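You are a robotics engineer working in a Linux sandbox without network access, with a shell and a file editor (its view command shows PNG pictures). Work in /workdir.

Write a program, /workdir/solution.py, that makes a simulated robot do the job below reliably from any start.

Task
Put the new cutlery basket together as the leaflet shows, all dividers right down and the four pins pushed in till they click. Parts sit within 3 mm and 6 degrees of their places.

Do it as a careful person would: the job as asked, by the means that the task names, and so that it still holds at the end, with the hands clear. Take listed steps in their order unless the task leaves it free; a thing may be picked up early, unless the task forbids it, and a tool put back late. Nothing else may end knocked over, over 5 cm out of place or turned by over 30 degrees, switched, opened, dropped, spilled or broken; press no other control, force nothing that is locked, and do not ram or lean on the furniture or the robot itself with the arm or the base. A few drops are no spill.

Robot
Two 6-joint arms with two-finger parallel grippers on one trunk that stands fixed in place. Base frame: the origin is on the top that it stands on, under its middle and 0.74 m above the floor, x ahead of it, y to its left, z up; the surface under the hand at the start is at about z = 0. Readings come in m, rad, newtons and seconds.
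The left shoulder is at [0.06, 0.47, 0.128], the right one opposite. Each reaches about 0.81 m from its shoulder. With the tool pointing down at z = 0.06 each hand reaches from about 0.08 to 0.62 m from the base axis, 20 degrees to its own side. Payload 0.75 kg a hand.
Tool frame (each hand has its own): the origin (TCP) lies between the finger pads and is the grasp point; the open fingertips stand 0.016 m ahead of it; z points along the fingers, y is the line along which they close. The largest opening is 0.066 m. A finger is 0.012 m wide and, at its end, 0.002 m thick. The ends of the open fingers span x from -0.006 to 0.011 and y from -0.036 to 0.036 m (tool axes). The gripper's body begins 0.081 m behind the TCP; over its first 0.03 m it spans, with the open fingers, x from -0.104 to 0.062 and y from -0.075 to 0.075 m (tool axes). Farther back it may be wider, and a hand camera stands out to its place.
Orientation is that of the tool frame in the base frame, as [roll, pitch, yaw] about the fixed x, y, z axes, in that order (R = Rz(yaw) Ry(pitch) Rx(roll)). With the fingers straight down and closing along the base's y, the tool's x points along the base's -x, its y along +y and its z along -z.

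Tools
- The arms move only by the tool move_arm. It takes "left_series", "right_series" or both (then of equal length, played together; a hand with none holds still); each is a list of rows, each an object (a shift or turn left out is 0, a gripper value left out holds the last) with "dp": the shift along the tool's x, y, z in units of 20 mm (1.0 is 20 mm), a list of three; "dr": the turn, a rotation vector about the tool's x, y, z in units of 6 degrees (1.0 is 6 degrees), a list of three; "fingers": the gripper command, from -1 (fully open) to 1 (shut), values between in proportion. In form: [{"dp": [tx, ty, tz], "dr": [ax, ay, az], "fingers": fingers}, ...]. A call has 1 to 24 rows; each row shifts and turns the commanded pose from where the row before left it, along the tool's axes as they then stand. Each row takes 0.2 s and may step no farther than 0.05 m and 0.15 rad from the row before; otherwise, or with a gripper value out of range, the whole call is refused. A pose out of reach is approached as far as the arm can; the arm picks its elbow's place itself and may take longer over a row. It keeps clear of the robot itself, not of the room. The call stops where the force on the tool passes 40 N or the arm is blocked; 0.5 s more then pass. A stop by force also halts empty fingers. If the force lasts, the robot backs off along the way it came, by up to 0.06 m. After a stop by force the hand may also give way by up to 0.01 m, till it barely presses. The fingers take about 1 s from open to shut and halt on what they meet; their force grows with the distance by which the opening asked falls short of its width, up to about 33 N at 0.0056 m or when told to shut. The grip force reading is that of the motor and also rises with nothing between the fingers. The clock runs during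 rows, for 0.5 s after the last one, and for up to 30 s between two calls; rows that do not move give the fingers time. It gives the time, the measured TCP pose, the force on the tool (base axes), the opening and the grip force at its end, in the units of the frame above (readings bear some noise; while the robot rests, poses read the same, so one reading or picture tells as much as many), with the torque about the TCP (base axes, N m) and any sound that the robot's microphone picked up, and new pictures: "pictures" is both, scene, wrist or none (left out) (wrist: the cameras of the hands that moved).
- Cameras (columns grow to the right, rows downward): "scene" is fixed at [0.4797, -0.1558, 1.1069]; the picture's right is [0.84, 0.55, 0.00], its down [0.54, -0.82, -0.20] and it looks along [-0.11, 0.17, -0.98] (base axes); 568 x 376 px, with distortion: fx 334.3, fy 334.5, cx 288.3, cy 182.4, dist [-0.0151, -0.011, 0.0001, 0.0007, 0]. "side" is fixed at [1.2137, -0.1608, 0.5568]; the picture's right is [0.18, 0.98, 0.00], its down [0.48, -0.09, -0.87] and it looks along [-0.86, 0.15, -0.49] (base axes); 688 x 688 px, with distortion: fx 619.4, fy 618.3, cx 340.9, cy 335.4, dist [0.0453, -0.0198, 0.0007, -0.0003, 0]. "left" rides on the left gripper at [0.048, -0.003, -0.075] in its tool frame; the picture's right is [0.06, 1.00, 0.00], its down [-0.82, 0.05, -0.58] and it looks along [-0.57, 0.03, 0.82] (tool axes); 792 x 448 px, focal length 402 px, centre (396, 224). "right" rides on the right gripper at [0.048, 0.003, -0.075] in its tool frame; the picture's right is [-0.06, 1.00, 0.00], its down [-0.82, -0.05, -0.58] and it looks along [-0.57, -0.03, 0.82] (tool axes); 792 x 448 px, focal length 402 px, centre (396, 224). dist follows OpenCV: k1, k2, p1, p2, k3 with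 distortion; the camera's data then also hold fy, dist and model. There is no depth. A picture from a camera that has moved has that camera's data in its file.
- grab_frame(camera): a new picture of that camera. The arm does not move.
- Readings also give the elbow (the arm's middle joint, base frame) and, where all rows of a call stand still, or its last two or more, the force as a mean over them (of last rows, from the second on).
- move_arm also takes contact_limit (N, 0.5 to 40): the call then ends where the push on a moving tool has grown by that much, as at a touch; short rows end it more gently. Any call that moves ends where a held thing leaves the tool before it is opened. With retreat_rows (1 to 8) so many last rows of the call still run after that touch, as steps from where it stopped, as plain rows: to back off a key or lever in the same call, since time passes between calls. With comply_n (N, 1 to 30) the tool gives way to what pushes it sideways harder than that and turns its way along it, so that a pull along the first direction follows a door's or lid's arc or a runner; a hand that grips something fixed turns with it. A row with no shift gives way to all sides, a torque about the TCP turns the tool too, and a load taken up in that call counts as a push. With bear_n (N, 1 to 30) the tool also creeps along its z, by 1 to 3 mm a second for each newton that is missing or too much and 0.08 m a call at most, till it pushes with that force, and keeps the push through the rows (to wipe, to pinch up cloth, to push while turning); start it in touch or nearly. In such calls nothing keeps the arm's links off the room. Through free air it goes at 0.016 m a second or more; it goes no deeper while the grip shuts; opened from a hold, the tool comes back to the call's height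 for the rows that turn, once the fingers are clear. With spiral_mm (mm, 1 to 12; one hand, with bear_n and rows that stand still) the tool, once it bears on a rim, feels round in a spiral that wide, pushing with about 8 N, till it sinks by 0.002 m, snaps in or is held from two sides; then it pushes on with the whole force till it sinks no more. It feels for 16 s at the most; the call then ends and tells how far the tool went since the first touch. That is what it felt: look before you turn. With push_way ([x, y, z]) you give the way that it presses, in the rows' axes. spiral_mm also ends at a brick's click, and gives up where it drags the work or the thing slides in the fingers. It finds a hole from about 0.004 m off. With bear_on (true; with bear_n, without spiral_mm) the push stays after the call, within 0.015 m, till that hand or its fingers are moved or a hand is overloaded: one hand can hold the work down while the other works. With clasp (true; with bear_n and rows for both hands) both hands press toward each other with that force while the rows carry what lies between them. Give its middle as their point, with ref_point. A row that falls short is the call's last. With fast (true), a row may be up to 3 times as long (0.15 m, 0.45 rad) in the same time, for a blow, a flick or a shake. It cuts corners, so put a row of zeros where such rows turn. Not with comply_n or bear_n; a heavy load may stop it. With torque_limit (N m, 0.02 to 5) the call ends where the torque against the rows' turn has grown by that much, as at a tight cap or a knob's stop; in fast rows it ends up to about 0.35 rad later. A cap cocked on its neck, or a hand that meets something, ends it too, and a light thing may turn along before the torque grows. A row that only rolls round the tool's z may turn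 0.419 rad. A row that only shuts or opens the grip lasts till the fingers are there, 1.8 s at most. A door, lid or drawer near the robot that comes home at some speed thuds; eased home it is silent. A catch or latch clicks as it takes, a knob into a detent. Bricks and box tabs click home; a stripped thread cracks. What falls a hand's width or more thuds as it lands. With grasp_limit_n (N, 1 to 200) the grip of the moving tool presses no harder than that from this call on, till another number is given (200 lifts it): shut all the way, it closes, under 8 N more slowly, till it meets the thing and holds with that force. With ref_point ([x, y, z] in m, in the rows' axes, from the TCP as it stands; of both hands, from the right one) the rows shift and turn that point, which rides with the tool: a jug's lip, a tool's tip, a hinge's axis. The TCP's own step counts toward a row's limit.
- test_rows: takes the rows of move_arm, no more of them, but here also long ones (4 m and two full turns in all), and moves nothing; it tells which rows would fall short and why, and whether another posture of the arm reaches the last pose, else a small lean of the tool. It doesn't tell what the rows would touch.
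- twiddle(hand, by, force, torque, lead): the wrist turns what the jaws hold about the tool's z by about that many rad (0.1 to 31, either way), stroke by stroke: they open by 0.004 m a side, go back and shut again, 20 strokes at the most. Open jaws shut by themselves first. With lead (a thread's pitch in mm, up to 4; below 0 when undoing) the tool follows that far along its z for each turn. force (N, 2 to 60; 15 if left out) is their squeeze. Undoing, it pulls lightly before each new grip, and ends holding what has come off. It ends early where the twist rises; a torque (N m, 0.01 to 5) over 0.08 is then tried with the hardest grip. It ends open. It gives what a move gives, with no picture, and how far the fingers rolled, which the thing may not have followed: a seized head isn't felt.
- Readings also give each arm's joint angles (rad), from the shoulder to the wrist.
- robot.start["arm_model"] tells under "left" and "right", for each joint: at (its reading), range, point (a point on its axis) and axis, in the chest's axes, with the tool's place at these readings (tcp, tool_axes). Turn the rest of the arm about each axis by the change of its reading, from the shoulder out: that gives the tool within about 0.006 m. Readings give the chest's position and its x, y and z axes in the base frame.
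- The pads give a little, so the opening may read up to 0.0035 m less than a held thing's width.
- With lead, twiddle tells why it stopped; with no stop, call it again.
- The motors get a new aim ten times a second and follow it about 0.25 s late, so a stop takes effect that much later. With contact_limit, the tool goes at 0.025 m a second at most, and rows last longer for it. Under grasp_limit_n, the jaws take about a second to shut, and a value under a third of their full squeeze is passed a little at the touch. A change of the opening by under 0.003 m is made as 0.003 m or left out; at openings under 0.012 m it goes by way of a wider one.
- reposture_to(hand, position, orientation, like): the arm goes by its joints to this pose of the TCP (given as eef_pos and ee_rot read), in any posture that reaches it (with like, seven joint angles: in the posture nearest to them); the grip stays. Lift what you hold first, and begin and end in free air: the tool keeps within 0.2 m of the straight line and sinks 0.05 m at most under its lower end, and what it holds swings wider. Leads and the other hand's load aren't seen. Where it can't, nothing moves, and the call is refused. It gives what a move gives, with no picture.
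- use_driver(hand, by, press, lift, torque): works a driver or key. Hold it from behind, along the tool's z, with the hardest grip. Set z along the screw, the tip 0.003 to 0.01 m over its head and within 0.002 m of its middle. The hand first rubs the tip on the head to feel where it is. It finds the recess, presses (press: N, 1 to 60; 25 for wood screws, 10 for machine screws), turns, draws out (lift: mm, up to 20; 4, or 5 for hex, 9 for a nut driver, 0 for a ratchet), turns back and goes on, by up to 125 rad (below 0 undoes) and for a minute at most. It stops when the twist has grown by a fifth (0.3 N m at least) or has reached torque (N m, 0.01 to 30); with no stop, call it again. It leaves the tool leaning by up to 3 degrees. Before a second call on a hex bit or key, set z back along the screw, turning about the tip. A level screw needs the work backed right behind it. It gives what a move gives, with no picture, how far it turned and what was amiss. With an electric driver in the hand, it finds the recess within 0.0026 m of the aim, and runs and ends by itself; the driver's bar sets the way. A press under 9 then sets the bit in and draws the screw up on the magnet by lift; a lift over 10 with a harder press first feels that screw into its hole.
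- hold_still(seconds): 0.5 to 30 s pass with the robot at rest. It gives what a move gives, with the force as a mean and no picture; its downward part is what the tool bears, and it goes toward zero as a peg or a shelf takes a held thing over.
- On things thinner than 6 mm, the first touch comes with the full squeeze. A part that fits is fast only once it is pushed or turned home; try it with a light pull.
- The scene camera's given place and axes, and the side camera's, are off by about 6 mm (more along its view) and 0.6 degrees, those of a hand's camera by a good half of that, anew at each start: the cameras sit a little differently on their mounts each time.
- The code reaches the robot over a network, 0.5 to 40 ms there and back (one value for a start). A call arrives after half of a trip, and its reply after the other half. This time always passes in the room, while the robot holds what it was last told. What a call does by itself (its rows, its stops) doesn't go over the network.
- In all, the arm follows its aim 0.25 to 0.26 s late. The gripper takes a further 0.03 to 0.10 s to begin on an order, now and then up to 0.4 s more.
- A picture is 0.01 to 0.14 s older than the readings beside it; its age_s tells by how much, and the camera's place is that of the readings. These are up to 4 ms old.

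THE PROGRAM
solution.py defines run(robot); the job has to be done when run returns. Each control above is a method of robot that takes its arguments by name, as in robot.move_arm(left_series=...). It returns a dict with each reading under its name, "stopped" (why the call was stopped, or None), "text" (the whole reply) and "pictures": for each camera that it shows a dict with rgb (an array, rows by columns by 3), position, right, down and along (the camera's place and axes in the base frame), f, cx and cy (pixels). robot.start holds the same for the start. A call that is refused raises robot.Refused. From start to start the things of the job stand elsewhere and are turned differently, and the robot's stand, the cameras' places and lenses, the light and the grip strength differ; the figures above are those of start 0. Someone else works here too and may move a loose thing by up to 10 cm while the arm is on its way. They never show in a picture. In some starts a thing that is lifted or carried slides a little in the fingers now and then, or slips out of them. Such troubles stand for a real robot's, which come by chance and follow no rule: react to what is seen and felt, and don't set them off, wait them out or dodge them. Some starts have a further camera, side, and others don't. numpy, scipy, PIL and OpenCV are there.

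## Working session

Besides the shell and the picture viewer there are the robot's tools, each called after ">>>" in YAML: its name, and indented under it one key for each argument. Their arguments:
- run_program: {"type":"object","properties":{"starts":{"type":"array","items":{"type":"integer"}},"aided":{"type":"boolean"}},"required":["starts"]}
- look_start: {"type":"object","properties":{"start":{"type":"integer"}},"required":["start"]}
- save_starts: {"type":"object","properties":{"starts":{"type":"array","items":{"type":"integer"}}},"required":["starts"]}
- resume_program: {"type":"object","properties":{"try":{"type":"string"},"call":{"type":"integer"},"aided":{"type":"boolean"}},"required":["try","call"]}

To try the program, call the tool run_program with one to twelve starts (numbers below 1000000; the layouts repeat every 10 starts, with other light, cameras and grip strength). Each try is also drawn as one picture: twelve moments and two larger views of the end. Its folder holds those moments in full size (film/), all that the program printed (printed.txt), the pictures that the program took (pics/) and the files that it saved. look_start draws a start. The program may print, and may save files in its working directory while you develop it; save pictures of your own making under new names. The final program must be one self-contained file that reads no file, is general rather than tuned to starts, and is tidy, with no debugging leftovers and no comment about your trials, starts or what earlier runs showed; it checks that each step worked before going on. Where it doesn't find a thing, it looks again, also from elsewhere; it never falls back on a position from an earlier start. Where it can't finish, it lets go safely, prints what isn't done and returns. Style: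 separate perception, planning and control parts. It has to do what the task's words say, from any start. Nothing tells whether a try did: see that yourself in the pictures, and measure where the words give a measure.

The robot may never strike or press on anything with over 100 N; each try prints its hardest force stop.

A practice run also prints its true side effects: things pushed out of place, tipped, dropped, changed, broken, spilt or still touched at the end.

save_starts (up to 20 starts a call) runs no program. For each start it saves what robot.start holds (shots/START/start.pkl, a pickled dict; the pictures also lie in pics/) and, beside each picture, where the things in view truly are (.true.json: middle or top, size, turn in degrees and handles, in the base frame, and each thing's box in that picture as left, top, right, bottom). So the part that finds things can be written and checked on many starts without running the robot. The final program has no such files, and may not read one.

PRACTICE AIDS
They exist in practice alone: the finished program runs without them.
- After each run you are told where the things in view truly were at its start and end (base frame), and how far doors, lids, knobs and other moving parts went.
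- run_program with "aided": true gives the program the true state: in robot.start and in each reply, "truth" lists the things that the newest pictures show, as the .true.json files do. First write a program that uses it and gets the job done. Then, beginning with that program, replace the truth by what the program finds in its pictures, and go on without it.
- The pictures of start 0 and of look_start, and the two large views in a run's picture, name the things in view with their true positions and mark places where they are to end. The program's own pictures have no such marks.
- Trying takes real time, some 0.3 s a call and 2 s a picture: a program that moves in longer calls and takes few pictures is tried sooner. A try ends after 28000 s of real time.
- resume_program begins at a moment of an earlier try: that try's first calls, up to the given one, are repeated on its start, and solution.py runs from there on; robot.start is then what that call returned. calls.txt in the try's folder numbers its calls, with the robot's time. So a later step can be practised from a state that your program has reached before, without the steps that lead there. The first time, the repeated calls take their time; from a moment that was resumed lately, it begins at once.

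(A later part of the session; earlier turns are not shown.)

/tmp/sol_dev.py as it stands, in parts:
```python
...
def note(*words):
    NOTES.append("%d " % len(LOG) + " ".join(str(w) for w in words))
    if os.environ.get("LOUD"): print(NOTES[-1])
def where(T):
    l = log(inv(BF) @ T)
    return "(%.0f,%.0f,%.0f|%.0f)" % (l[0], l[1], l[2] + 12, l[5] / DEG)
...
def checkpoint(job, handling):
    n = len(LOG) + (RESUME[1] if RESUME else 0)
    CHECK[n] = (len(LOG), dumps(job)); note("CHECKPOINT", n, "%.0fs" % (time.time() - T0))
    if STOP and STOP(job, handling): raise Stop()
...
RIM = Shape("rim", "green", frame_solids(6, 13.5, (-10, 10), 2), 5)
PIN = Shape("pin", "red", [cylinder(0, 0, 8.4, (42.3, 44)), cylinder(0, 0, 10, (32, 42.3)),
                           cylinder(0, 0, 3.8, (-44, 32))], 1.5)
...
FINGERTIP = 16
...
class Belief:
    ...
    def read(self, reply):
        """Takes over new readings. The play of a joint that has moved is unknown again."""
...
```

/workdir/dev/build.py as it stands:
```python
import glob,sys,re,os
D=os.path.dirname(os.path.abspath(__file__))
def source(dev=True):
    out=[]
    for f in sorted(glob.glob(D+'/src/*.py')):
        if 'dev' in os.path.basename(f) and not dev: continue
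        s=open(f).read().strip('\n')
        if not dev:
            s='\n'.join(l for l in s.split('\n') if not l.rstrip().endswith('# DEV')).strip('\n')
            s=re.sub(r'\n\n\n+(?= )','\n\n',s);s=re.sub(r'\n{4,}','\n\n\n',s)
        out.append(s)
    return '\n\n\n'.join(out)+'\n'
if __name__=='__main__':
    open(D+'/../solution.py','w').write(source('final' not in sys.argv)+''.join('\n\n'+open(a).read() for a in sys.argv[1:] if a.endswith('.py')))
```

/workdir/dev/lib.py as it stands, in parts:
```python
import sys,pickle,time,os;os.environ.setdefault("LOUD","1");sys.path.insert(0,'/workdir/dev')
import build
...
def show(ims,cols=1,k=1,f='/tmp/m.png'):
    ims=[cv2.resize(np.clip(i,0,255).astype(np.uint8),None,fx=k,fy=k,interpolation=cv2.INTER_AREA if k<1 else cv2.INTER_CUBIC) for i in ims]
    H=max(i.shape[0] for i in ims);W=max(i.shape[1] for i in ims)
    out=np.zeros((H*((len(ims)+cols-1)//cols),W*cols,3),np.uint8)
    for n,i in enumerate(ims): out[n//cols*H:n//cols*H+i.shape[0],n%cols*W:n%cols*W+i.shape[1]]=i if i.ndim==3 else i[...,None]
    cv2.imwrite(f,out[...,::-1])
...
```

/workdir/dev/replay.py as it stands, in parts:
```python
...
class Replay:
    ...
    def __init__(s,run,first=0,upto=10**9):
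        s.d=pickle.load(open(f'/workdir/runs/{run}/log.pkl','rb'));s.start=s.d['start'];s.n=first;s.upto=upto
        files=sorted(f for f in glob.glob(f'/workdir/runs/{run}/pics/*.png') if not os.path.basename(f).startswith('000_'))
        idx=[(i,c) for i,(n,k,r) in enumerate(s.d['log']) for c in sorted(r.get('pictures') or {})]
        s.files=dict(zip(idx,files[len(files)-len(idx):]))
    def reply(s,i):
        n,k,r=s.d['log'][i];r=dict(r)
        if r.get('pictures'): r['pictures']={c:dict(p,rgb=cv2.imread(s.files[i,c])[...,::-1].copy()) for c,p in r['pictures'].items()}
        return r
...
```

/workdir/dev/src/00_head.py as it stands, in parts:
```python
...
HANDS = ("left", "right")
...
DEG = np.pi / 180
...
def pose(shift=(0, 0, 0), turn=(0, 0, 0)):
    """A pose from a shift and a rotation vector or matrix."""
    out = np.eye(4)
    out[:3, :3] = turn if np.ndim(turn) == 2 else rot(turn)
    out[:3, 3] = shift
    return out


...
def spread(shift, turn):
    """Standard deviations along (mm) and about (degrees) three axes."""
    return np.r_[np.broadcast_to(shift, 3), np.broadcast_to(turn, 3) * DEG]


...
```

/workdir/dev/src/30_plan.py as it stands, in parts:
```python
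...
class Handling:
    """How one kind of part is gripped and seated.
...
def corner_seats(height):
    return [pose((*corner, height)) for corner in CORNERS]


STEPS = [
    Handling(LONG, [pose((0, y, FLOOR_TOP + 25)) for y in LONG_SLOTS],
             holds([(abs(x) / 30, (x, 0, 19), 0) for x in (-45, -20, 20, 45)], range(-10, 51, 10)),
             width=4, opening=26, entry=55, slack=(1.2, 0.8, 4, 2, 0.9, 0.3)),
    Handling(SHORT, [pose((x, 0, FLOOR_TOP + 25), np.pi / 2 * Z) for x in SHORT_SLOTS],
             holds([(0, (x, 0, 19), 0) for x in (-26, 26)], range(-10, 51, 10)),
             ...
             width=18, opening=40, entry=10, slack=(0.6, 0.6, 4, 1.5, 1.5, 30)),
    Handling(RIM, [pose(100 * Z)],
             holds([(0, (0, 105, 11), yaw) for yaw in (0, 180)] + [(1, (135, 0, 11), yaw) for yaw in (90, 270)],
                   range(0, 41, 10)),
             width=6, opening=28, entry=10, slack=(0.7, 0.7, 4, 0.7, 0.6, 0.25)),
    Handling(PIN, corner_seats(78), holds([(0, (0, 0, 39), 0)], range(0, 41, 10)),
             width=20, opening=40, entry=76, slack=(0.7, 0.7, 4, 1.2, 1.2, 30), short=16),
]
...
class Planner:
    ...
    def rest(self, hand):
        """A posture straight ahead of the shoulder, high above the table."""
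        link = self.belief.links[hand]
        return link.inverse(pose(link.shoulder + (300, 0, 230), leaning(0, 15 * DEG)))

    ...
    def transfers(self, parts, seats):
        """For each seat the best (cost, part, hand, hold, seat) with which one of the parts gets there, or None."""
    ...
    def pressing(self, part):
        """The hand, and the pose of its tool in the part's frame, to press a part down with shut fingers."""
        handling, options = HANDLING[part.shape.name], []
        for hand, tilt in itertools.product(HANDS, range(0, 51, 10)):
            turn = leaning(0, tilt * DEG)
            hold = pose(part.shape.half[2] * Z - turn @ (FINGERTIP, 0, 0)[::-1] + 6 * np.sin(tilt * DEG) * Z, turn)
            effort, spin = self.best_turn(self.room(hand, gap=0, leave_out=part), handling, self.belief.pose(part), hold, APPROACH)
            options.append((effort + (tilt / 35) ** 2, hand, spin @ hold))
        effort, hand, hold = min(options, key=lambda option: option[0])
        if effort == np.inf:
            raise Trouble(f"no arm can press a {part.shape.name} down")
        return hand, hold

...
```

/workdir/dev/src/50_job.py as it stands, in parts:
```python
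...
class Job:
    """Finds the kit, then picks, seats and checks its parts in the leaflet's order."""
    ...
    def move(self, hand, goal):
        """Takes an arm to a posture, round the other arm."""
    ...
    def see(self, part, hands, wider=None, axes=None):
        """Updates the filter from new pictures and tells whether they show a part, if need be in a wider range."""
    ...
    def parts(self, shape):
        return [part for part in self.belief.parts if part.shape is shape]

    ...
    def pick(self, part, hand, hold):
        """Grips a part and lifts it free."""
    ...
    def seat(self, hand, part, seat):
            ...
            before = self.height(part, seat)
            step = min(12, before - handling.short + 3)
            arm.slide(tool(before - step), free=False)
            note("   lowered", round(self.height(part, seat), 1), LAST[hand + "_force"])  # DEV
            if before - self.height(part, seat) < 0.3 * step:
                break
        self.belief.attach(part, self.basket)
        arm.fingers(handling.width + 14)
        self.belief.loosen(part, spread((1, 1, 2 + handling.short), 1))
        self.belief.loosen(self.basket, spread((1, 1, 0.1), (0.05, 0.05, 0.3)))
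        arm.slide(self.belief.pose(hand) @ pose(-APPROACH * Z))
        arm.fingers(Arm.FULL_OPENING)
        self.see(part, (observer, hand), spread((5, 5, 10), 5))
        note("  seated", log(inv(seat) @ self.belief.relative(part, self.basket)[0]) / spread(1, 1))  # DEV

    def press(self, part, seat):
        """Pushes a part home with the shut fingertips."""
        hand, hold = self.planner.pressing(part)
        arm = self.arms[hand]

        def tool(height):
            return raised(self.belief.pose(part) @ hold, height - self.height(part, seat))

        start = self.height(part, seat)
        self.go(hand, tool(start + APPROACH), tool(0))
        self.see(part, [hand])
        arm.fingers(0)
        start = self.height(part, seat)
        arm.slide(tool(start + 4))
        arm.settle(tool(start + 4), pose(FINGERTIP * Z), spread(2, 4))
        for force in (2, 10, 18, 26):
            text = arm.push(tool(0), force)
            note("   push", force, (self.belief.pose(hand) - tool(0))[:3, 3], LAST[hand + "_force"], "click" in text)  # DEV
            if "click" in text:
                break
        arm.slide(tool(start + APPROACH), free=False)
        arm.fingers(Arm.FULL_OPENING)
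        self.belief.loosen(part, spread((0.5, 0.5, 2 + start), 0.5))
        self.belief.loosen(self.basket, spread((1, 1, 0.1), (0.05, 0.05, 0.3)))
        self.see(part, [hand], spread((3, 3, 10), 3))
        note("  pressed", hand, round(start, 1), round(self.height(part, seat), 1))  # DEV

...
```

```bash
cd /workdir; cut -c1-200 runs/011_start2/notes.txt | grep -v "settle\|  move\|watch" | head -150
```

```text
0 CHECKPOINT 306 474s
0 CHECKPOINT 306 474s
0 CHECKPOINT 306 474s
0 post left (334,15,38|-136) -> [-135. -105.] tilt 50
4    see l po [0.89] ri8 po9
11    see l po [0.78] ri8 po8
13   gripped 16.4 [-0.5 -0.2  0.   0.   0.4  0.2]
19    see rl po [0.57] ba5 lo8 sh7 sh7 sh9 ri9 pi9 pi8 pi9 pi8
19    off [-2.9  6.  34.6  4.3  3.6 -0.4] [1.1 1.1 1.1 0.8 0.8 0.9] hold [ 0.6  0.  -6.2 -0.2  5.3  0.1]
23    refit post [ 3.9 -4.3  3.4 -4.6 -2.9  0.1]
23    see rl po [0.0, 0.88] ba68 lo8 sh7 sh7 sh8 ri9 pi9 pi9 pi8 pi8
23    off [ 3.  -4.1 18.7 -4.4 -2.8  0.5] [0.3 0.3 0.3 0.7 0.8 1.3] hold [ 0.3  0.2 -1.   0.7  0.  -0.7]
34    see rl po [0.54, 0.85] ba5 lo8 sh8 sh7 sh8 ri9 pi9 pi9 pi8 pi8
34    off [ 0.2  0.2 16.9  0.8  1.  -0.7] [0.6 0.6 0.6 0.4 0.5 1.3] hold [ 0.3  0.2 -0.7  0.6  0.1 -0.8]
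35    entered 2.8
37    see rl po [0.55, 0.92] ba58 lo8 sh8 sh7 sh8 ri9 pi9 pi9 pi8 pi8
37    off [-0.2  0.2 13.6 -0.2  0.5 -0.9] [0.2 0.2 0.1 0.5 0.5 1.5] hold [ 0.5  0.2 -0.7  0.4 -0.8 -0.9]
40    see rl po [0.38, 0.85] ba5 lo8 sh8 sh7 sh8 ri9 pi9 pi9 pi8 pi9
40    off [-0.1 -1.1 28.4 -0.1  0.7 -1. ] [0.4 0.4 1.3 0.6 0.7 1.6] hold [ 0.7  0.1 -1.1  0.3 -0.6 -1. ]
46    see rl po [0.55, 0.89] ba59 lo8 sh8 sh7 sh8 ri9 pi9 pi9 pi9 pi9
46    off [ 0.5 -0.2 15.   0.3  0.8 -0.2] [0.2 0.1 0.1 0.4 0.5 1.6] hold [ 0.6  0.1 -0.9  0.2 -0.7 -1.1]
50    entered -3.9
52    see rl po [0.33, 0.91] ba58 lo8 sh7 sh7 sh8 ri9 pi9 pi9 pi9
52    off [-0.3 -0.1  6.  -0.1  0.2  0.1] [0.6 0.5 1.  0.8 0.9 1.7] hold [ 0.2  0.2 -0.7  0.  -1.  -1.1]
53    lowered 0.5 [-0.9, -1.3, 4.7]
58    refit long divider [ 2.3 -0.9  2.  -0.1  0.1  0. ]
58    refit pin [-2.  -1.3 -1.   0.  -0.  -0.7]
58    see rl po [0.37, 0.94] ba69 lo8 sh8 sh8 sh6 ri9 pi88 pi9 pi9 pi9
58   seated [-0.9  0.8  0.   0.6  0.8 -0.2]
58 CHECKPOINT 364 560s
58 post left (333,-80,38|-136) -> [135. 105.] tilt 0
62    see l po [0.88] ba9 ri8 po8
68    see l po [0.91] ri8 po7
74   gripped 16.4 [-0.2  0.1 -0.8 -0.5  0.1  0. ]
79    see rl po [0.48, 0.67] ba86 lo87 lo88 lo8 sh8 sh98 sh97 ri9 po9
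79    off [-3.9 -0.8 42.2 -1.4 -0.3 -0.3] [0.4 0.5 1.1 0.5 0.4 0.6] hold [-0.1  0.2 -0.5 -0.3  1.1 -0. ]
90    see rl po [0.82, 0.77] ba96 lo87 lo8 lo7 sh8 sh92 sh86 ri9 po9 po2
90    off [ 0.4 -0.7 12.7  0.6  0.2 -0.3] [0.1 0.2 0.3 0.3 0.2 0.7] hold [ 1.4 -0.  -2.6 -0.3 -0.4 -0. ]
99    entered -5.4
101    see rl po [0.71] ba96 lo87 lo9 lo7 sh8 sh92 sh6 ri9 pi8 po9 po2
101    off [-0.1 -0.6  4.9  2.9  2.6 -0.1] [0.3 0.6 1.  1.3 0.7 0.8] hold [ 2.5 -0.1 -2.6 -0.8 -2.4 -0. ]
102    lowered 0.7 [3.6, -13.2, 2.5]
103    lowered 0.7 [1.3, -7.0, 10.9]
108    see rl po [0.8, 0.87] ba87 lo87 lo98 lo87 sh8 sh98 sh97 ri9 po96 po2
108   seated [ 0.3 -0.5 -0.8 -0.3  0.4 -0.1]
108 CHECKPOINT 414 635s
108 post left (258,-79,38|-134) -> [ 135. -105.] tilt 0
111    see l po [0.88] ba9 lo9 lo9 lo9 sh9 ri8
120    see l po [0.92] ri8
121   gripped 16.4 [-0.6  0.4 -1.4  0.4 -0.6 -0.2]
125    see rl po [0.38, 0.94] ba78 lo87 lo78 lo89 sh8 sh9 sh89 ri8 pi9 pi9 po8 po9 po2
125    off [ 2.2 -0.7 36.8 -1.1 -0.7  0.1] [0.4 0.5 1.1 0.5 0.4 0.6] hold [ 0.5  0.2  1.   0.4  1.3 -0. ]
129    see rl po [0.49, 0.96] ba88 lo8 lo88 lo88 sh8 sh9 sh85 ri8 pi9 pi9 po8 po9 po3
129    off [ 0.1 -0.2 15.9 -1.2 -0.3  0.4] [0.3 0.4 0.9 0.4 0.3 0.7] hold [ 0.4  0.2  1.1  0.4  1.3 -0. ]
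130    entered -6.3
132    refit short divider [-0.9  1.8  2.7  1.1  0.6  0.2]
132    see rl po [0.23, 0.95] ba88 lo8 lo98 lo88 sh8 sh9 sh87 ri8 pi9 pi9 po9 po9 po2
132    off [-0.5  0.6  4.   0.8  0.5  0.2] [0.3 0.5 1.  1.2 0.8 0.8] hold [ 0.3  0.2  1.2  0.3  1.  -0. ]
133    lowered 1.0 [5.9, -6.7, 3.6]
134    lowered 1.0 [0.5, -2.6, 13.5]
139    see rl po [0.36, 0.99] ba88 lo78 lo87 lo88 sh89 sh98 sh88 ri8 pi9 pi9 pi99 pi99 po8 po9 po3
139   seated [-0.3 -0.1  0.9 -0.  -0.4 -0. ]
139 CHECKPOINT 445 680s
139 CHECKPOINT 445 680s
139 rim left (295,-32,23|-90) -> [0. 0.] tilt 10
142    see l ri [0.84] ba7 lo8 po9
145    see l ri [0.68] 
149   gripped 6.3 [-0.1  0.4 -1.5 -0.4 -0.1  0.1]
155    see rl ri [0.89, 0.78] ba84 lo98 lo98 lo88 sh98 sh98 sh8 pi9 pi99 pi98 pi9 po8 po6 po3
155    off [ 3.5  1.4 34.1 -0.7 -0.2 -0.3] [0.2 0.1 0.2 0.1 0.1 0. ] hold [-0.3  0.1  0.5  0.4 -0.  -0.3]
166    see rl ri [0.88, 0.77] ba75 lo97 lo97 lo88 sh99 sh98 sh9 pi9 pi98 pi98 pi9 po8 po6 po4
166    off [ 0.4 -0.5 16.4  0.3  0.5 -0.2] [0.1 0.1 0.2 0.1 0.1 0. ] hold [-0.5  0.1  0.2  0.5  0.  -0.3]
175    entered -4.3
177    see rl ri [0.88, 0.7] ba75 lo96 lo98 lo98 sh99 sh97 sh9 pi9 pi9 pi88 po9 po4 po4
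177    off [ 0.1 -0.2  4.7  0.4  0.1  0. ] [0.2 0.1 0.2 0.1 0.1 0. ] hold [-0.6 -0.1 -0.   0.8  0.4 -0.3]
178    lowered 4.4 [6.6, -7.2, 12.7]
183    see rl ri [0.89, 0.87] ba76 lo97 lo98 lo98 sh98 sh98 sh8 pi99 pi89 pi98 po9 po49 po3
183   seated [-0.6 -0.1  4.5  0.1 -0.   0. ]
183 CHECKPOINT 489 749s
187    see r ri [0.85] ba8 lo8 lo8 lo7 sh7 sh7 pi8 pi8
192    push 2 [ 0.4 -0.2 -7.3] [6.5, 10.3, 3.2] False
193    push 10 [ -0.6  -2.5 -12.6] [0.1, 0.1, 3.0] False
194    push 18 [ -2.4  -4.8 -22.4] [1.8, 1.6, 4.1] False
195    push 26 [ -4.1  -7.4 -35. ] [-2.0, -1.8, 2.0] False
198    see r ri [0.84] ba7 lo8 lo8 lo7 sh7 sh7 pi9 pi9
198   pressed right 4.3 4.3
198 CHECKPOINT 504 774s
198 pin right (-33,-166,56|-136) -> [-135.  105.] tilt 40
201    see r pi [0.83] ri6 pi8 pi7 pi7
211    see r pi [] 
212   gripped 17.8 [-0.3 -0.4  0.8 -0.1 -0.4  0. ]
219    see lr pi [0.9, 0.9] ba7 lo8 lo8 lo7 sh8 sh7 ri86 po5 po8
219    off [-1.2  0.1 97.1  0.4  0.3 -0.5] [0.2 0.2 0.2 0.2 0.2 0.7] hold [ 0.1 -0.3 -0.4 -0.4 -0.2  0.1]
223    see lr pi [0.96, 0.91] ba57 lo8 lo8 lo8 sh9 sh7 ri86 po5 po8
223    off [ 0.3  1.8 82.8 -0.9 -0.2  0.7] [0.2 0.1 0.2 0.1 0.2 0.7] hold [ 0.2 -0.3 -0.6 -0.3 -0.1  0.1]
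226    entered -8.4
228    see lr pi [0.82, 0.93] ba57 lo8 lo8 lo8 sh9 sh7 ri87 po5 po8
228    off [ 0.8 -1.  67.4  1.8  1.2  0.8] [0.2 0.1 0.2 0.2 0.2 0.9] hold [ 0.3 -0.2 -0.3  1.1 -0.1 -0.3]
229    lowered 54.0 [11.7, 6.0, 1.5]
230    lowered 45.2 [1.4, 2.0, 8.7]
231    lowered 40.6 [6.7, 1.4, 16.5]
232    lowered 39.4 [7.6, 1.8, 19.3]
237    see lr pi [0.91, 0.83] ba8 lo9 lo8 lo8 sh7 sh6 ri87 pi9 po8 po6 po7
237   seated [ 0.4 -0.3 40.7  0.3  1.3 -0.1]
237 CHECKPOINT 543 878s
237 pin right (-137,103,131|-30) -> [-135. -105.] tilt 30
240    see r pi [0.87] ba5 lo8 lo9 lo7 sh8 sh9 sh7 ri7 pi9 po3
245    see r pi [0.75] lo8 lo7 sh8 sh9 sh7 ri7 pi9 po2
252   gripped 18.2 [-0.6 -0.2 -0.1  0.4 -0.7  0.1]
257    see lr pi [0.0, 0.0] ba1 lo0 lo1 lo0 sh0 ri0 po3 po2
257    off [-16.9 -11.3 142.4  -4.   -1.3  -0.8] [2.  2.9 2.7 2.8 1.8 0.8] hold [-0. -0.  0. -0. -0. -0.]
259 !! ['stops so far: 1, the hardest at 40 N', 'stopped in row 2 (right hand): the force on the tool passed its limit at 40 N (the readings are from after the stop); the commanded pose is now the mea
259 lution.py", line 1689, in seat
    ~~~~~~~~~~^^^^^^^^^^^^^^^^^^^^^^^^^^^^^^
    self.follow([q + step])
    ~~~~~~~~~~~^^^^^^^^^^^^
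  File "solution.py", line 1410, in follow
    text = self.send(commands)
  File "solution.py", line 1396, in send
    return "".join(self.call(self.robot.move_arm, **{self.hand + "_series": rows[k:k + 24]})
           ~~~~~~~^^^^^^^^^^^^^^^^^^^^^^^^^^^^^^^^^^^^^^^^^^^^^^^^^^^^^^^^^^^^^^^^^^^^^^^^^^
                   for k in range(0, len(rows), 24))
                   ^^^^^^^^^^^^^^^^^^^^^^^^^^^^^^^^^
  File "solution.py", line 1396, in <genexpr>
    return "".join(self.call(self.robot.move_arm, **{self.hand + "_series": rows[k:k + 24]})
                   ~~~~~~~~~^^^^^^^^^^^^^^^^^^^^^^^^^^^^^^^^^^^^^^^^^^^^^^^^^^^^^^^^^^^^^^^^
  File "solution.py", line 1364, in call
    raise Trouble(f"the {self.hand} arm was stopped: {reply['stopped'] or 'out of reach'}")
<run_path>.Trouble: the right arm was stopped: stopped in row 2 (right hand): the force on the tool passed its limit at 40 N (the readings are from after the stop); the commanded pose is now the measu
```

View /workdir/runs/011_start2/film.png

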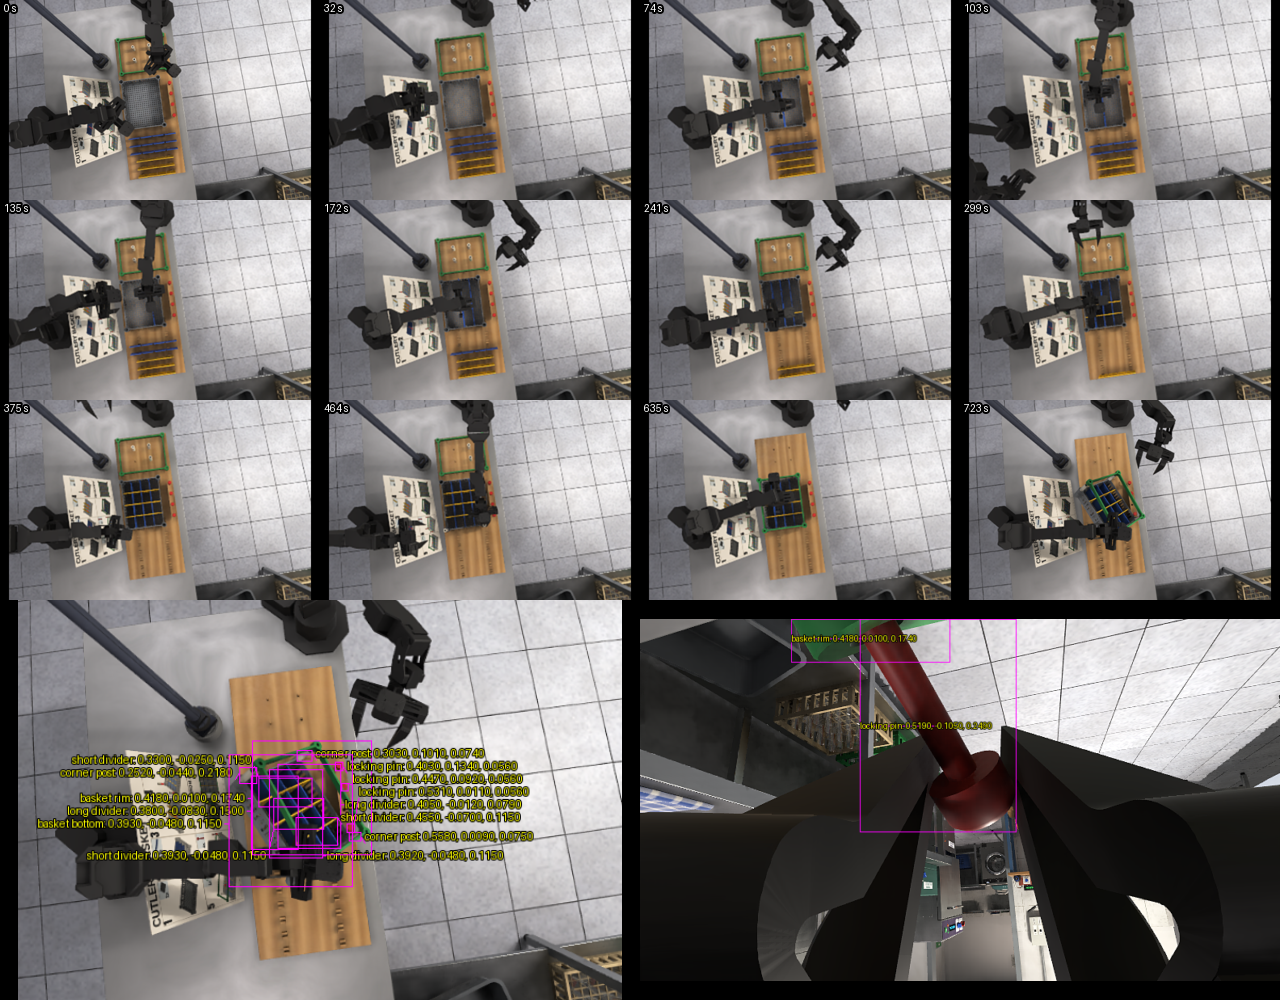

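```bash
cd /workdir/dev; cat > /tmp/a.py <<'E'
import sys;sys.path.insert(0,'/workdir/dev')
from replay import *
R=Replay('011_start2')
idx=sorted(R.files)
print([ (i,c[0]) for i,c in idx if i>170])
ims=[]
for i,c in idx:
    if i in (181,182,235,236,226,227): ims.append(R.reply(i)['pictures'][c]['rgb'])
show(ims,2)
E
python3 /tmp/a.py
```

```text
[(175, 'r'), (176, 'l'), (181, 'r'), (182, 'l'), (186, 'r'), (197, 'r'), (200, 'r'), (210, 'r'), (217, 'l'), (218, 'r'), (221, 'l'), (222, 'r'), (226, 'l'), (227, 'r'), (235, 'l'), (236, 'r'), (239, 'r'), (244, 'r'), (255, 'l'), (256, 'r')]
```

View /tmp/m.png

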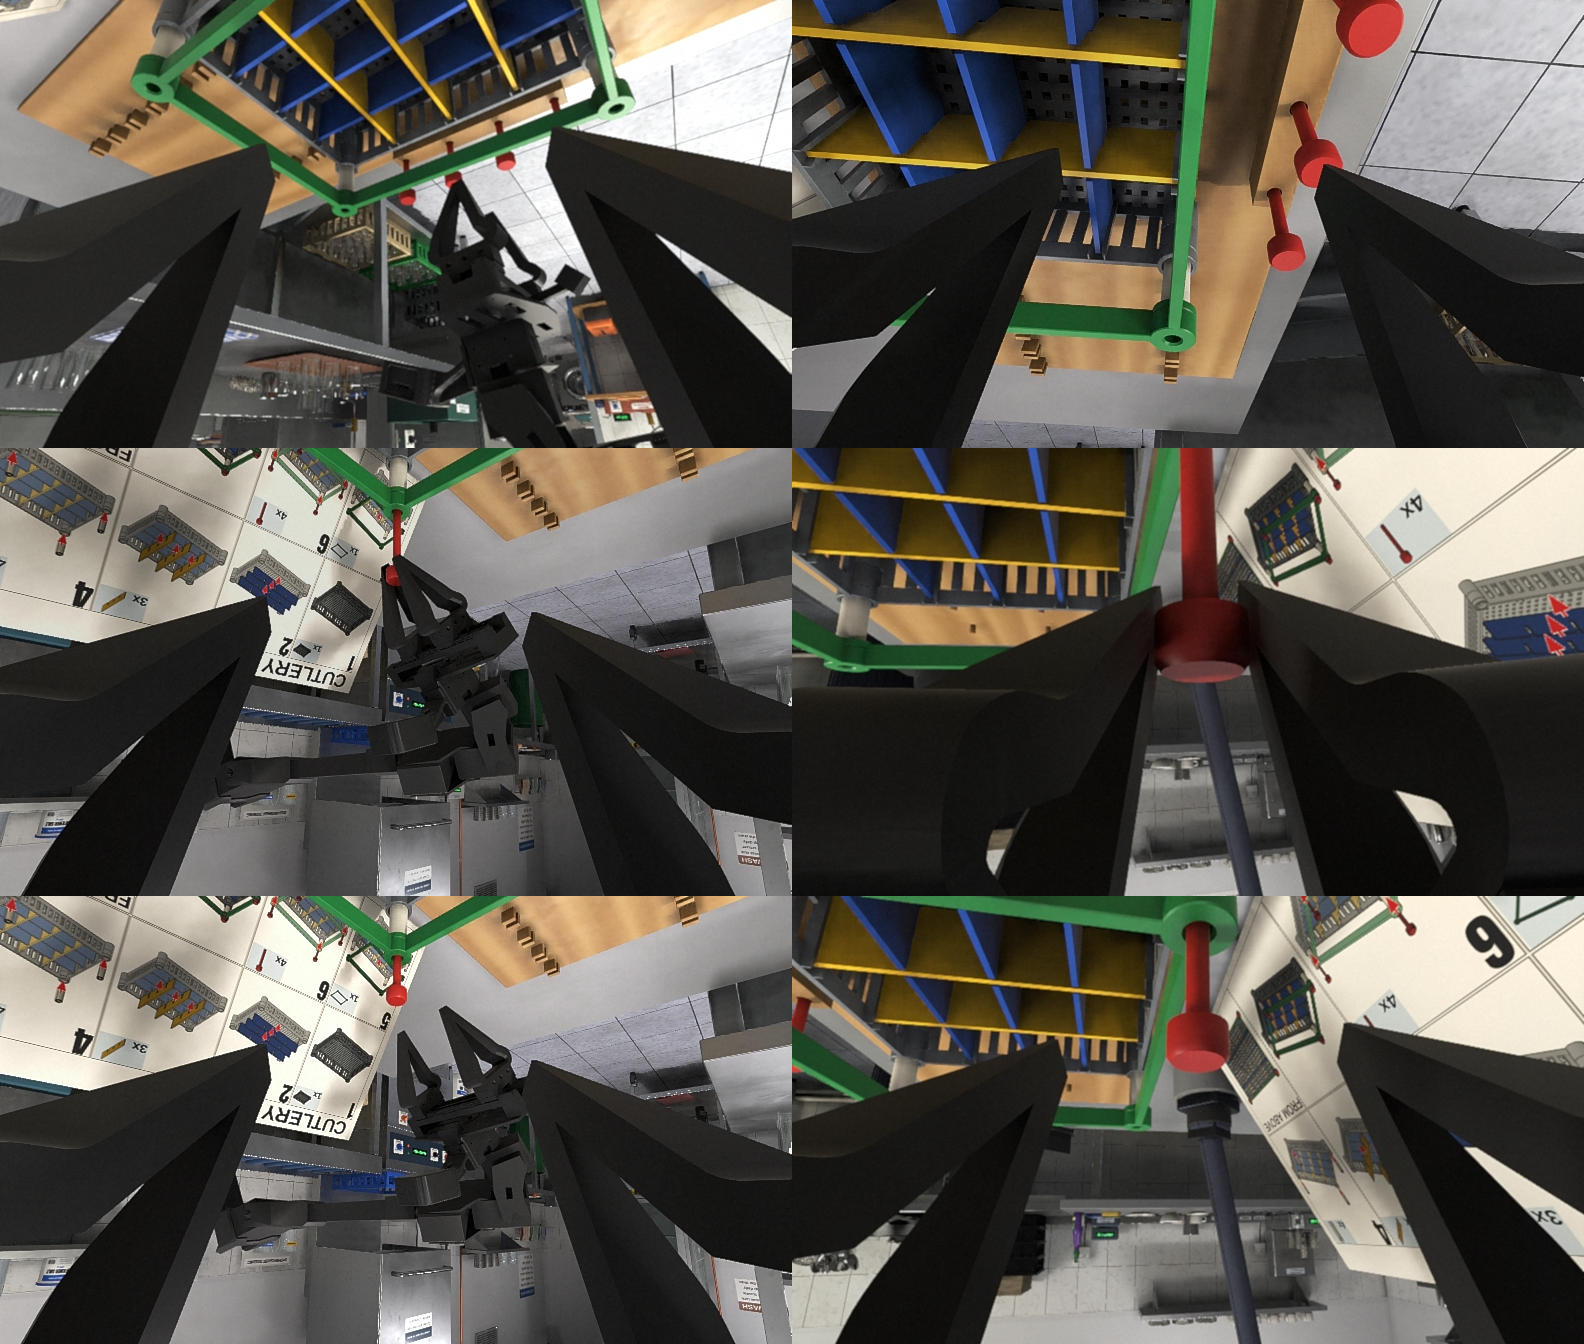

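```bash
cd /workdir
python3 - <<'E'
p='dev/src/30_plan.py';s=open(p).read()
s=s.replace("Handling(RIM, [pose(100 * Z)],","Handling(RIM, [pose(104.5 * Z)],").replace("width=6, opening=28, entry=10,","width=6, opening=28, entry=5.5,")
s=s.replace("corner_seats(78)","corner_seats(82.5)").replace("short=16","short=52")
s=s.replace("hold = pose(part.shape.half[2] * Z - turn @ (FINGERTIP, 0, 0)[::-1] + 6 * np.sin(tilt * DEG) * Z, turn)","hold = pose(part.shape.half[2] * Z - turn @ (6 * (tilt > 0), 0, FINGERTIP), turn)")
open(p,'w').write(s)
E
cat > /tmp/x.py <<'E'
RESUME=("011_start2",504)
def work(self):
    H=STEPS[4]
    order=[H.seats[0],H.seats[1],H.seats[3],H.seats[2]]
    for seat in order:
        loose=[p for p in self.parts(PIN) if p.parent is None]
        _, part, hand, hold, seat = self.planner.transfers(loose,[seat])[0]
        note(part.shape.name, hand, where(self.belief.pose(part)), "->", seat[:2, 3], "tilt", round(np.arccos(-hold[2, 2]) / DEG))
        self.pick(part, hand, hold)
        self.seat(hand, part, seat)
        checkpoint(self,H)
        self.press(part, seat)
        checkpoint(self,H)
    for hand in HANDS:
        self.move(hand, self.planner.rest(hand))
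Job.work=work
E
python3 - <<'E'
p='/workdir/dev/src/50_job.py';s=open(p).read()
s=s.replace("""        self.see(part, (observer, hand), spread((5, 5, 10), 5))
""","""        self.see(part, (observer, hand), spread((5, 5, 10 + handling.short / 2), 5))
""").replace("spread((1, 1, 2 + handling.short), 1))","spread((1, 1, 2 + handling.short / 2), 1))")
s=s.replace("for force in (2, 10, 18, 26):","for force in (1, 4, 8, 12, 16, 20, 24, 28):")
open(p,'w').write(s)
E
python3 dev/build.py /tmp/x.py; sed -n 500,506p runs/011_start2/calls.txt | cut -c1-150
```

```text
500 630.1 s move_arm
501 631.6 s move_arm
502 635.1 s move_arm
503 637.4 s move_arm
504 637.5 s grab_frame
505 644.4 s move_arm
506 645.1 s move_arm
```

>>> resume_program:
  try: "011_start2"
  call: 504

```text
start 2: the program ran to its end; ended at 882 s after 168 calls; force stops 0; side effects: none; picture: runs/012_start2/film.png
truly, at the start (base frame, m): long divider middle [0.506, -0.159, 0.037], turned -135.0 degrees; long divider middle [0.535, -0.189, 0.037], turned -135.0 degrees; long divider middle [0.565, -0.219, 0.037], turned -135.0 degrees; short divider middle [0.595, -0.248, 0.037], turned -135.0 degrees; short divider middle [0.624, -0.278, 0.037], turned -135.0 degrees; short divider middle [0.654, -0.308, 0.037], turned -135.0 degrees; basket rim middle [0.161, 0.186, 0.022], turned -135.0 degrees; corner post middle [0.221, 0.193, 0.037], turned 135.0 degrees; corner post middle [0.154, 0.126, 0.037], turned 135.0 degrees; corner post middle [0.167, 0.246, 0.037], turned 135.0 degrees; corner post middle [0.1, 0.179, 0.037], turned 135.0 degrees; locking pin middle [0.53, 0.007, 0.056], turned 135.0 degrees; locking pin middle [0.488, 0.049, 0.056], turned 135.0 degrees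; locking pin middle [0.445, 0.092, 0.056], turned 135.0 degrees; locking pin middle [0.403, 0.134, 0.056], turned 135.0 degrees; cutlery basket leaflet middle [0.197, -0.266, 0.133], turned 139.0 degrees
truly, at the end (base frame, m): long divider middle [0.386, -0.01, 0.042], turned -45.0 degrees; long divider middle [0.35, -0.046, 0.042], turned -45.0 degrees; long divider middle [0.313, -0.083, 0.042], turned -45.0 degrees; short divider middle [0.397, -0.093, 0.042], turned -135.0 degrees; short divider middle [0.351, -0.046, 0.042], turned -135.0 degrees; short divider middle [0.303, 0.001, 0.042], turned -135.0 degrees; basket rim middle [0.35, -0.047, 0.116], turned -45.0 degrees; corner post middle [0.328, 0.123, 0.087], turned 149.0 degrees; corner post middle [0.371, -0.216, 0.087], turned 77.0 degrees; corner post middle [0.18, -0.026, 0.087], turned 124.0 degrees; corner post middle [0.519, -0.068, 0.087], turned -39.0 degrees; locking pin middle [0.53, 0.007, 0.056], turned 135.0 degrees; locking pin middle [0.371, -0.216, 0.094], turned 120.0 degrees; locking pin middle [0.328, 0.123, 0.094], turned -164.0 degrees; locking pin middle [0.18, -0.026, 0.105], turned 117.0 degrees; basket bottom middle [0.35, -0.047, 0.042], turned 135.0 degrees
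168 Traceback (most recent call last):
  File "solution.py", line 138, in dev_run
    job.work()
    ~~~~~~~~^^
  File "solution.py", line 1791, in work
    _, part, hand, hold, seat = self.planner.transfers(loose,[seat])[0]
    ^^^^^^^^^^^^^^^^^^^^^^^^^
TypeError: cannot unpack non-iterable NoneType object
 
168 calls 38 pictures 695 s
```

```bash
cd /workdir; cut -c1-170 runs/012_start2/notes.txt | grep -v "  move\|watch" | head -110
```

```text
0 pin left (87,-166,56|-133) -> [135. 105.] tilt 10
4    see l pi [0.9] ba7 lo8 lo9 lo7 sh8 sh9 ri8 pi9 pi9 po8 po8 po9
10    settle 4 [ 0.3  0.3 -0.6  0.2 -0.2 -0.1]
11    see l pi [0.87] ba9 lo8 sh8 sh8 ri5 po8
12    settle 1 [-0.2 -0.  -0.3  0.1 -0.2 -0.3]
13   gripped 17.1 [ 1.2  0.1 -0.1 -0.2  0.7 -0. ]
21    see rl pi [0.97, 0.9] ba66 lo8 lo89 lo78 sh89 sh79 sh87 ri78 pi9 pi8 pi7 po3 po3
21    off [ -2.    0.2 102.8  -1.2  -1.2  -0.1] [0.1 0.2 0.2 0.2 0.1 0.6] hold [-1.2  0.3  2.9  0.8  1.1 -0.1]
25    settle 3 [-0.5 -0.1 -0.4  0.1  0.2 -0. ]
27    see rl pi [0.98, 0.87] ba55 lo8 lo88 lo88 sh89 sh79 sh87 ri78 pi9 pi8 pi7 po3 po3
27    off [-0.3  0.9 83.7 -0.6 -0.3  1.2] [0.1 0.1 0.2 0.1 0.1 0.6] hold [-0.9  0.3  2.7  0.8  0.9 -0.1]
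28    entered -7.0
30    see rl pi [0.92, 0.86] ba64 lo7 lo88 lo88 sh88 sh79 sh87 ri78 pi8 pi7 pi6 po4 po3
30    off [-0.3 -2.  68.3  1.7 -0.3  1.3] [0.1 0.2 0.3 0.3 0.1 0.8] hold [-0.3  0.4  1.9  0.9 -0.1 -0.1]
31    lowered 57.7 [3.5, -15.7, 3.9]
32    lowered 50.1 [3.1, -14.8, 3.5]
37    see rl pi [0.89, 0.9] ba66 lo8 lo98 lo78 sh89 sh79 sh87 ri78 pi8 pi6 pi5 po9 po3 po3
37   seated [-0.6 -2.3 45.9  3.5 -1.3  0.1]
37 CHECKPOINT 541 345s
41    see r pi [0.78] ba7 lo7 lo8 lo9 sh8 sh9 sh9 ri8
44    settle 1 [-0.5  0.1 -0.3  0.1 -0.1  0. ]
45    push 1 [ 1.2  1.8 15.4] [1.9, 3.7, 14.1] False
46    push 4 [ 0.5  1.6 10.4] [1.7, 4.9, 16.7] False
47    push 8 [0.5 1.6 9.9] [-0.1, 0.4, 17.1] False
48    push 12 [0.4 1.6 9.9] [0.8, -0.6, 18.9] False
49    push 16 [0.4 1.5 9.8] [0.7, 0.9, 23.9] False
50    push 20 [0.3 1.2 9.8] [-0.9, -2.5, 25.6] False
51    push 24 [0.3 1.1 9.7] [0.6, 1.8, 31.8] False
52    push 28 [0.3 1.1 9.6] [0.1, 4.0, 37.3] False
55    see r pi [0.73] ba7 lo7 lo8 lo8 sh7 sh9 sh9 ri8
55   pressed right 45.8 14.4
55 CHECKPOINT 559 415s
55 pin right (-33,-166,56|-136) -> [-135.  105.] tilt 40
58    see r pi [0.73] ri6 pi7 pi7
61    settle 1 [0.2 0.2 0.  0.1 0.2 0.2]
62    see r pi [] 
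62    settle 0 [0.2 0.2 0.  0.1 0.2 0.2]
63   gripped 17.8 [ 0.3 -1.1  0.6  0.1 -0.5 -0.4]
69    see lr pi [0.98, 0.84] ba6 lo8 sh6 sh5 ri98 pi7 pi8 po2
69    off [  1.2  -0.5 101.2   1.3  -0.4   0.4] [0.2 0.2 0.2 0.1 0.1 0.7] hold [-0.2 -0.4 -0.3  0.8  1.2 -0.2]
78    settle 7 [-1.9  2.7  0.2  0.4  0.3 -0. ]
80    see lr pi [0.98, 0.89] ba6 lo8 sh7 sh6 ri96 pi9 pi9 po3
80    off [ 0.4 -2.3 81.7  0.2 -0.8  0.8] [0.1 0.1 0.2 0.1 0.1 0.7] hold [-0.3 -0.4 -0.3  0.9  1.2 -0.2]
88    settle 7 [-0.2  0.4 -0.2 -0.3 -0.1 -0. ]
90    see lr pi [0.99, 0.89] ba5 lo8 sh7 sh6 ri97 pi9 pi9 po3
90    off [-0.5 -1.4 83.1  1.1 -0.3  0.1] [0.1 0.1 0.2 0.1 0.1 0.7] hold [-0.3 -0.4 -0.3  0.9  1.2 -0.2]
91    entered -7.0
93    see lr pi [0.95, 0.89] ba6 lo9 lo8 sh7 sh7 ri96 pi8 pi9
93    off [ 0.5 -0.2 68.5 -0.5  0.9  0.1] [0.1 0.1 0.2 0.1 0.1 1. ] hold [-0.2 -0.3 -0.4  1.   1.3 -0.2]
94    lowered 56.7 [2.6, -0.4, 4.3]
95    lowered 50.1 [1.2, -0.5, 3.9]
100    see lr pi [0.91, 0.9] lo9 lo8 sh7 sh7 sh9 ri97 pi9 pi9 po2
100   seated [ 0.4 -1.1 46.5  1.4 -1.2  0.2]
100 CHECKPOINT 604 501s
104    see r pi [0.82] ba7 lo8 lo7 lo9 sh8 sh7 sh7 ri8 pi8 pi9 po4
107    settle 1 [-0.3  0.4  0.2 -0.   0.  -0.1]
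108    push 1 [ 4.2  1.7 21.2] [0.3, -0.8, 21.9] False
109    push 4 [ 3.6  0.8 14.7] [0.0, -0.3, 20.7] False
110    push 8 [ 2.2 -0.1  9.5] [-1.3, -1.5, 19.0] False
111    push 12 [1.8 0.1 5.7] [-0.8, -0.8, 18.6] False
112    push 16 [1.6 0.3 2.3] [1.0, 0.9, 17.0] False
113 !! ['heard: snap']
113    push 20 [1.9 0.2 0.3] [1.8, 1.4, 18.9] False
114    push 24 [1.9 0.2 0.2] [0.6, 0.5, 22.6] False
115    push 28 [1.9 0.2 0.2] [4.8, 2.8, 30.3] False
118    see r pi [0.0] ba7 lo8 lo6 lo9 sh8 sh7 sh7 ri7 pi9 pi9 po5
118   pressed right 46.5 46.5
118 CHECKPOINT 622 578s
118 pin left (27,-166,56|-136) -> [ 135. -105.] tilt 0
122    see l pi [0.83] ba8 lo9 lo9 lo6 sh9 sh8 ri7 po9
125    settle 1 [-0.1 -0.4 -0.5 -0.3 -0.1  0.2]
126    see l pi [0.88] ba9 lo7 sh8 sh8
126    settle 0 [-0.1 -0.3 -0.2 -0.3 -0.1 -0.4]
127   gripped 17.8 [0.2 0.1 0.6 0.5 0.2 0.5]
132    see rl pi [0.98, 0.77] ba7 lo8 lo8 lo8 sh5 sh8 ri97 po9
132    off [ -0.3  -0.4 100.6  -0.1  -0.3   0.2] [0.1 0.1 0.2 0.1 0.1 0.6] hold [-0.2  0.3  0.9  0.2  0.2  0.1]
141    settle 7 [ 1.1  1.4 -0.1  0.2  0.2  0. ]
143    see rl pi [0.98, 0.71] ba7 lo8 lo8 lo8 sh3 sh8 ri98 po9
143    off [-0.8  0.3 83.4 -0.9 -0.1 -0.7] [0.1 0.1 0.2 0.1 0.1 0.6] hold [0.1 0.3 0.5 0.2 0.1 0.2]
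144    entered -7.9
146    see rl pi [0.91, 0.73] ba7 lo8 lo8 lo8 sh4 sh8 ri97 po9
146    off [-0.4 -0.9 67.5  1.5 -1.3 -0.6] [0.1 0.1 0.3 0.2 0.1 0.8] hold [ 0.6  0.2 -0.2  0.2 -0.3  0.2]
147    lowered 54.7 [8.2, -11.3, 2.7]
148    lowered 49.5 [7.0, -9.6, 2.1]
153    see rl pi [0.86, 0.8] ba6 lo8 lo8 lo8 sh9 sh9 sh8 ri97 pi9 po9
153   seated [ 0.4 -0.  46.1 -0.4  0.2 -0. ]
153 CHECKPOINT 657 637s
155    see l pi [0.79] ba5 lo8 lo8 lo8 sh9 sh8 sh8 ri7 pi9 po9
157    settle 0 [0.5 0.1 0.1 0.  0.  0. ]
158    push 1 [ 2.  -2.8 14.8] [0.4, -1.4, 15.1] False
159    push 4 [ 0.2 -1.3  6.6] [1.1, -0.9, 13.0] False
160 !! ['heard: snap']
160    push 8 [ 0.4 -1.8  1. ] [0.7, -0.3, 14.1] False
161    push 12 [ 0.3 -1.9  0.9] [2.9, -4.2, 19.5] False
162    push 16 [ 0.3 -1.9  0.9] [-0.9, 2.7, 17.1] False
163    push 20 [ 0.3 -2.   0.9] [3.0, -4.6, 25.2] False
164    push 24 [ 0.2 -1.9  0.9] [1.0, -1.5, 25.9] False
165    push 28 [ 0.2 -1.9  0.9] [2.4, -2.4, 32.8] False
168    see l pi [0.0] ba6 lo8 lo8 lo8 sh9 sh8 sh9 ri7 pi9 po9
168   pressed left 46.1 46.1
168 CHECKPOINT 672 695s
168 Traceback (most recent call last):
  File "solution.py", line 138, in dev_run
    job.work()
    ~~~~~~~~^^
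  File "solution.py", line 1791, in work
    _, part, hand, hold, seat = self.planner.transfers(loose,[seat])[0]
    ^^^^^^^^^^^^^^^^^^^^^^^^^
TypeError: cannot unpack non-iterable NoneType object
```

```bash
cd /workdir/dev
cat > /tmp/a.py <<'E'
import sys;sys.path.insert(0,'/workdir/dev')
from replay import *
R=Replay('012_start2')
idx=sorted(R.files)
print([ (i,c[0]) for i,c in idx])
ims=[]
for i,c in idx:
    if i in (25,88,141,35,54,167): ims.append(R.reply(i)['pictures'][c]['rgb'][:250,200:600])
show(ims,2,2)
E
python3 /tmp/a.py
```

```text
[(3, 'l'), (10, 'l'), (19, 'r'), (20, 'l'), (25, 'r'), (26, 'l'), (28, 'r'), (29, 'l'), (35, 'r'), (36, 'l'), (40, 'r'), (54, 'r'), (57, 'r'), (61, 'r'), (67, 'l'), (68, 'r'), (78, 'l'), (79, 'r'), (88, 'l'), (89, 'r'), (91, 'l'), (92, 'r'), (98, 'l'), (99, 'r'), (103, 'r'), (117, 'r'), (121, 'l'), (125, 'l'), (130, 'r'), (131, 'l'), (141, 'r'), (142, 'l'), (144, 'r'), (145, 'l'), (151, 'r'), (152, 'l'), (154, 'l'), (167, 'l')]
```

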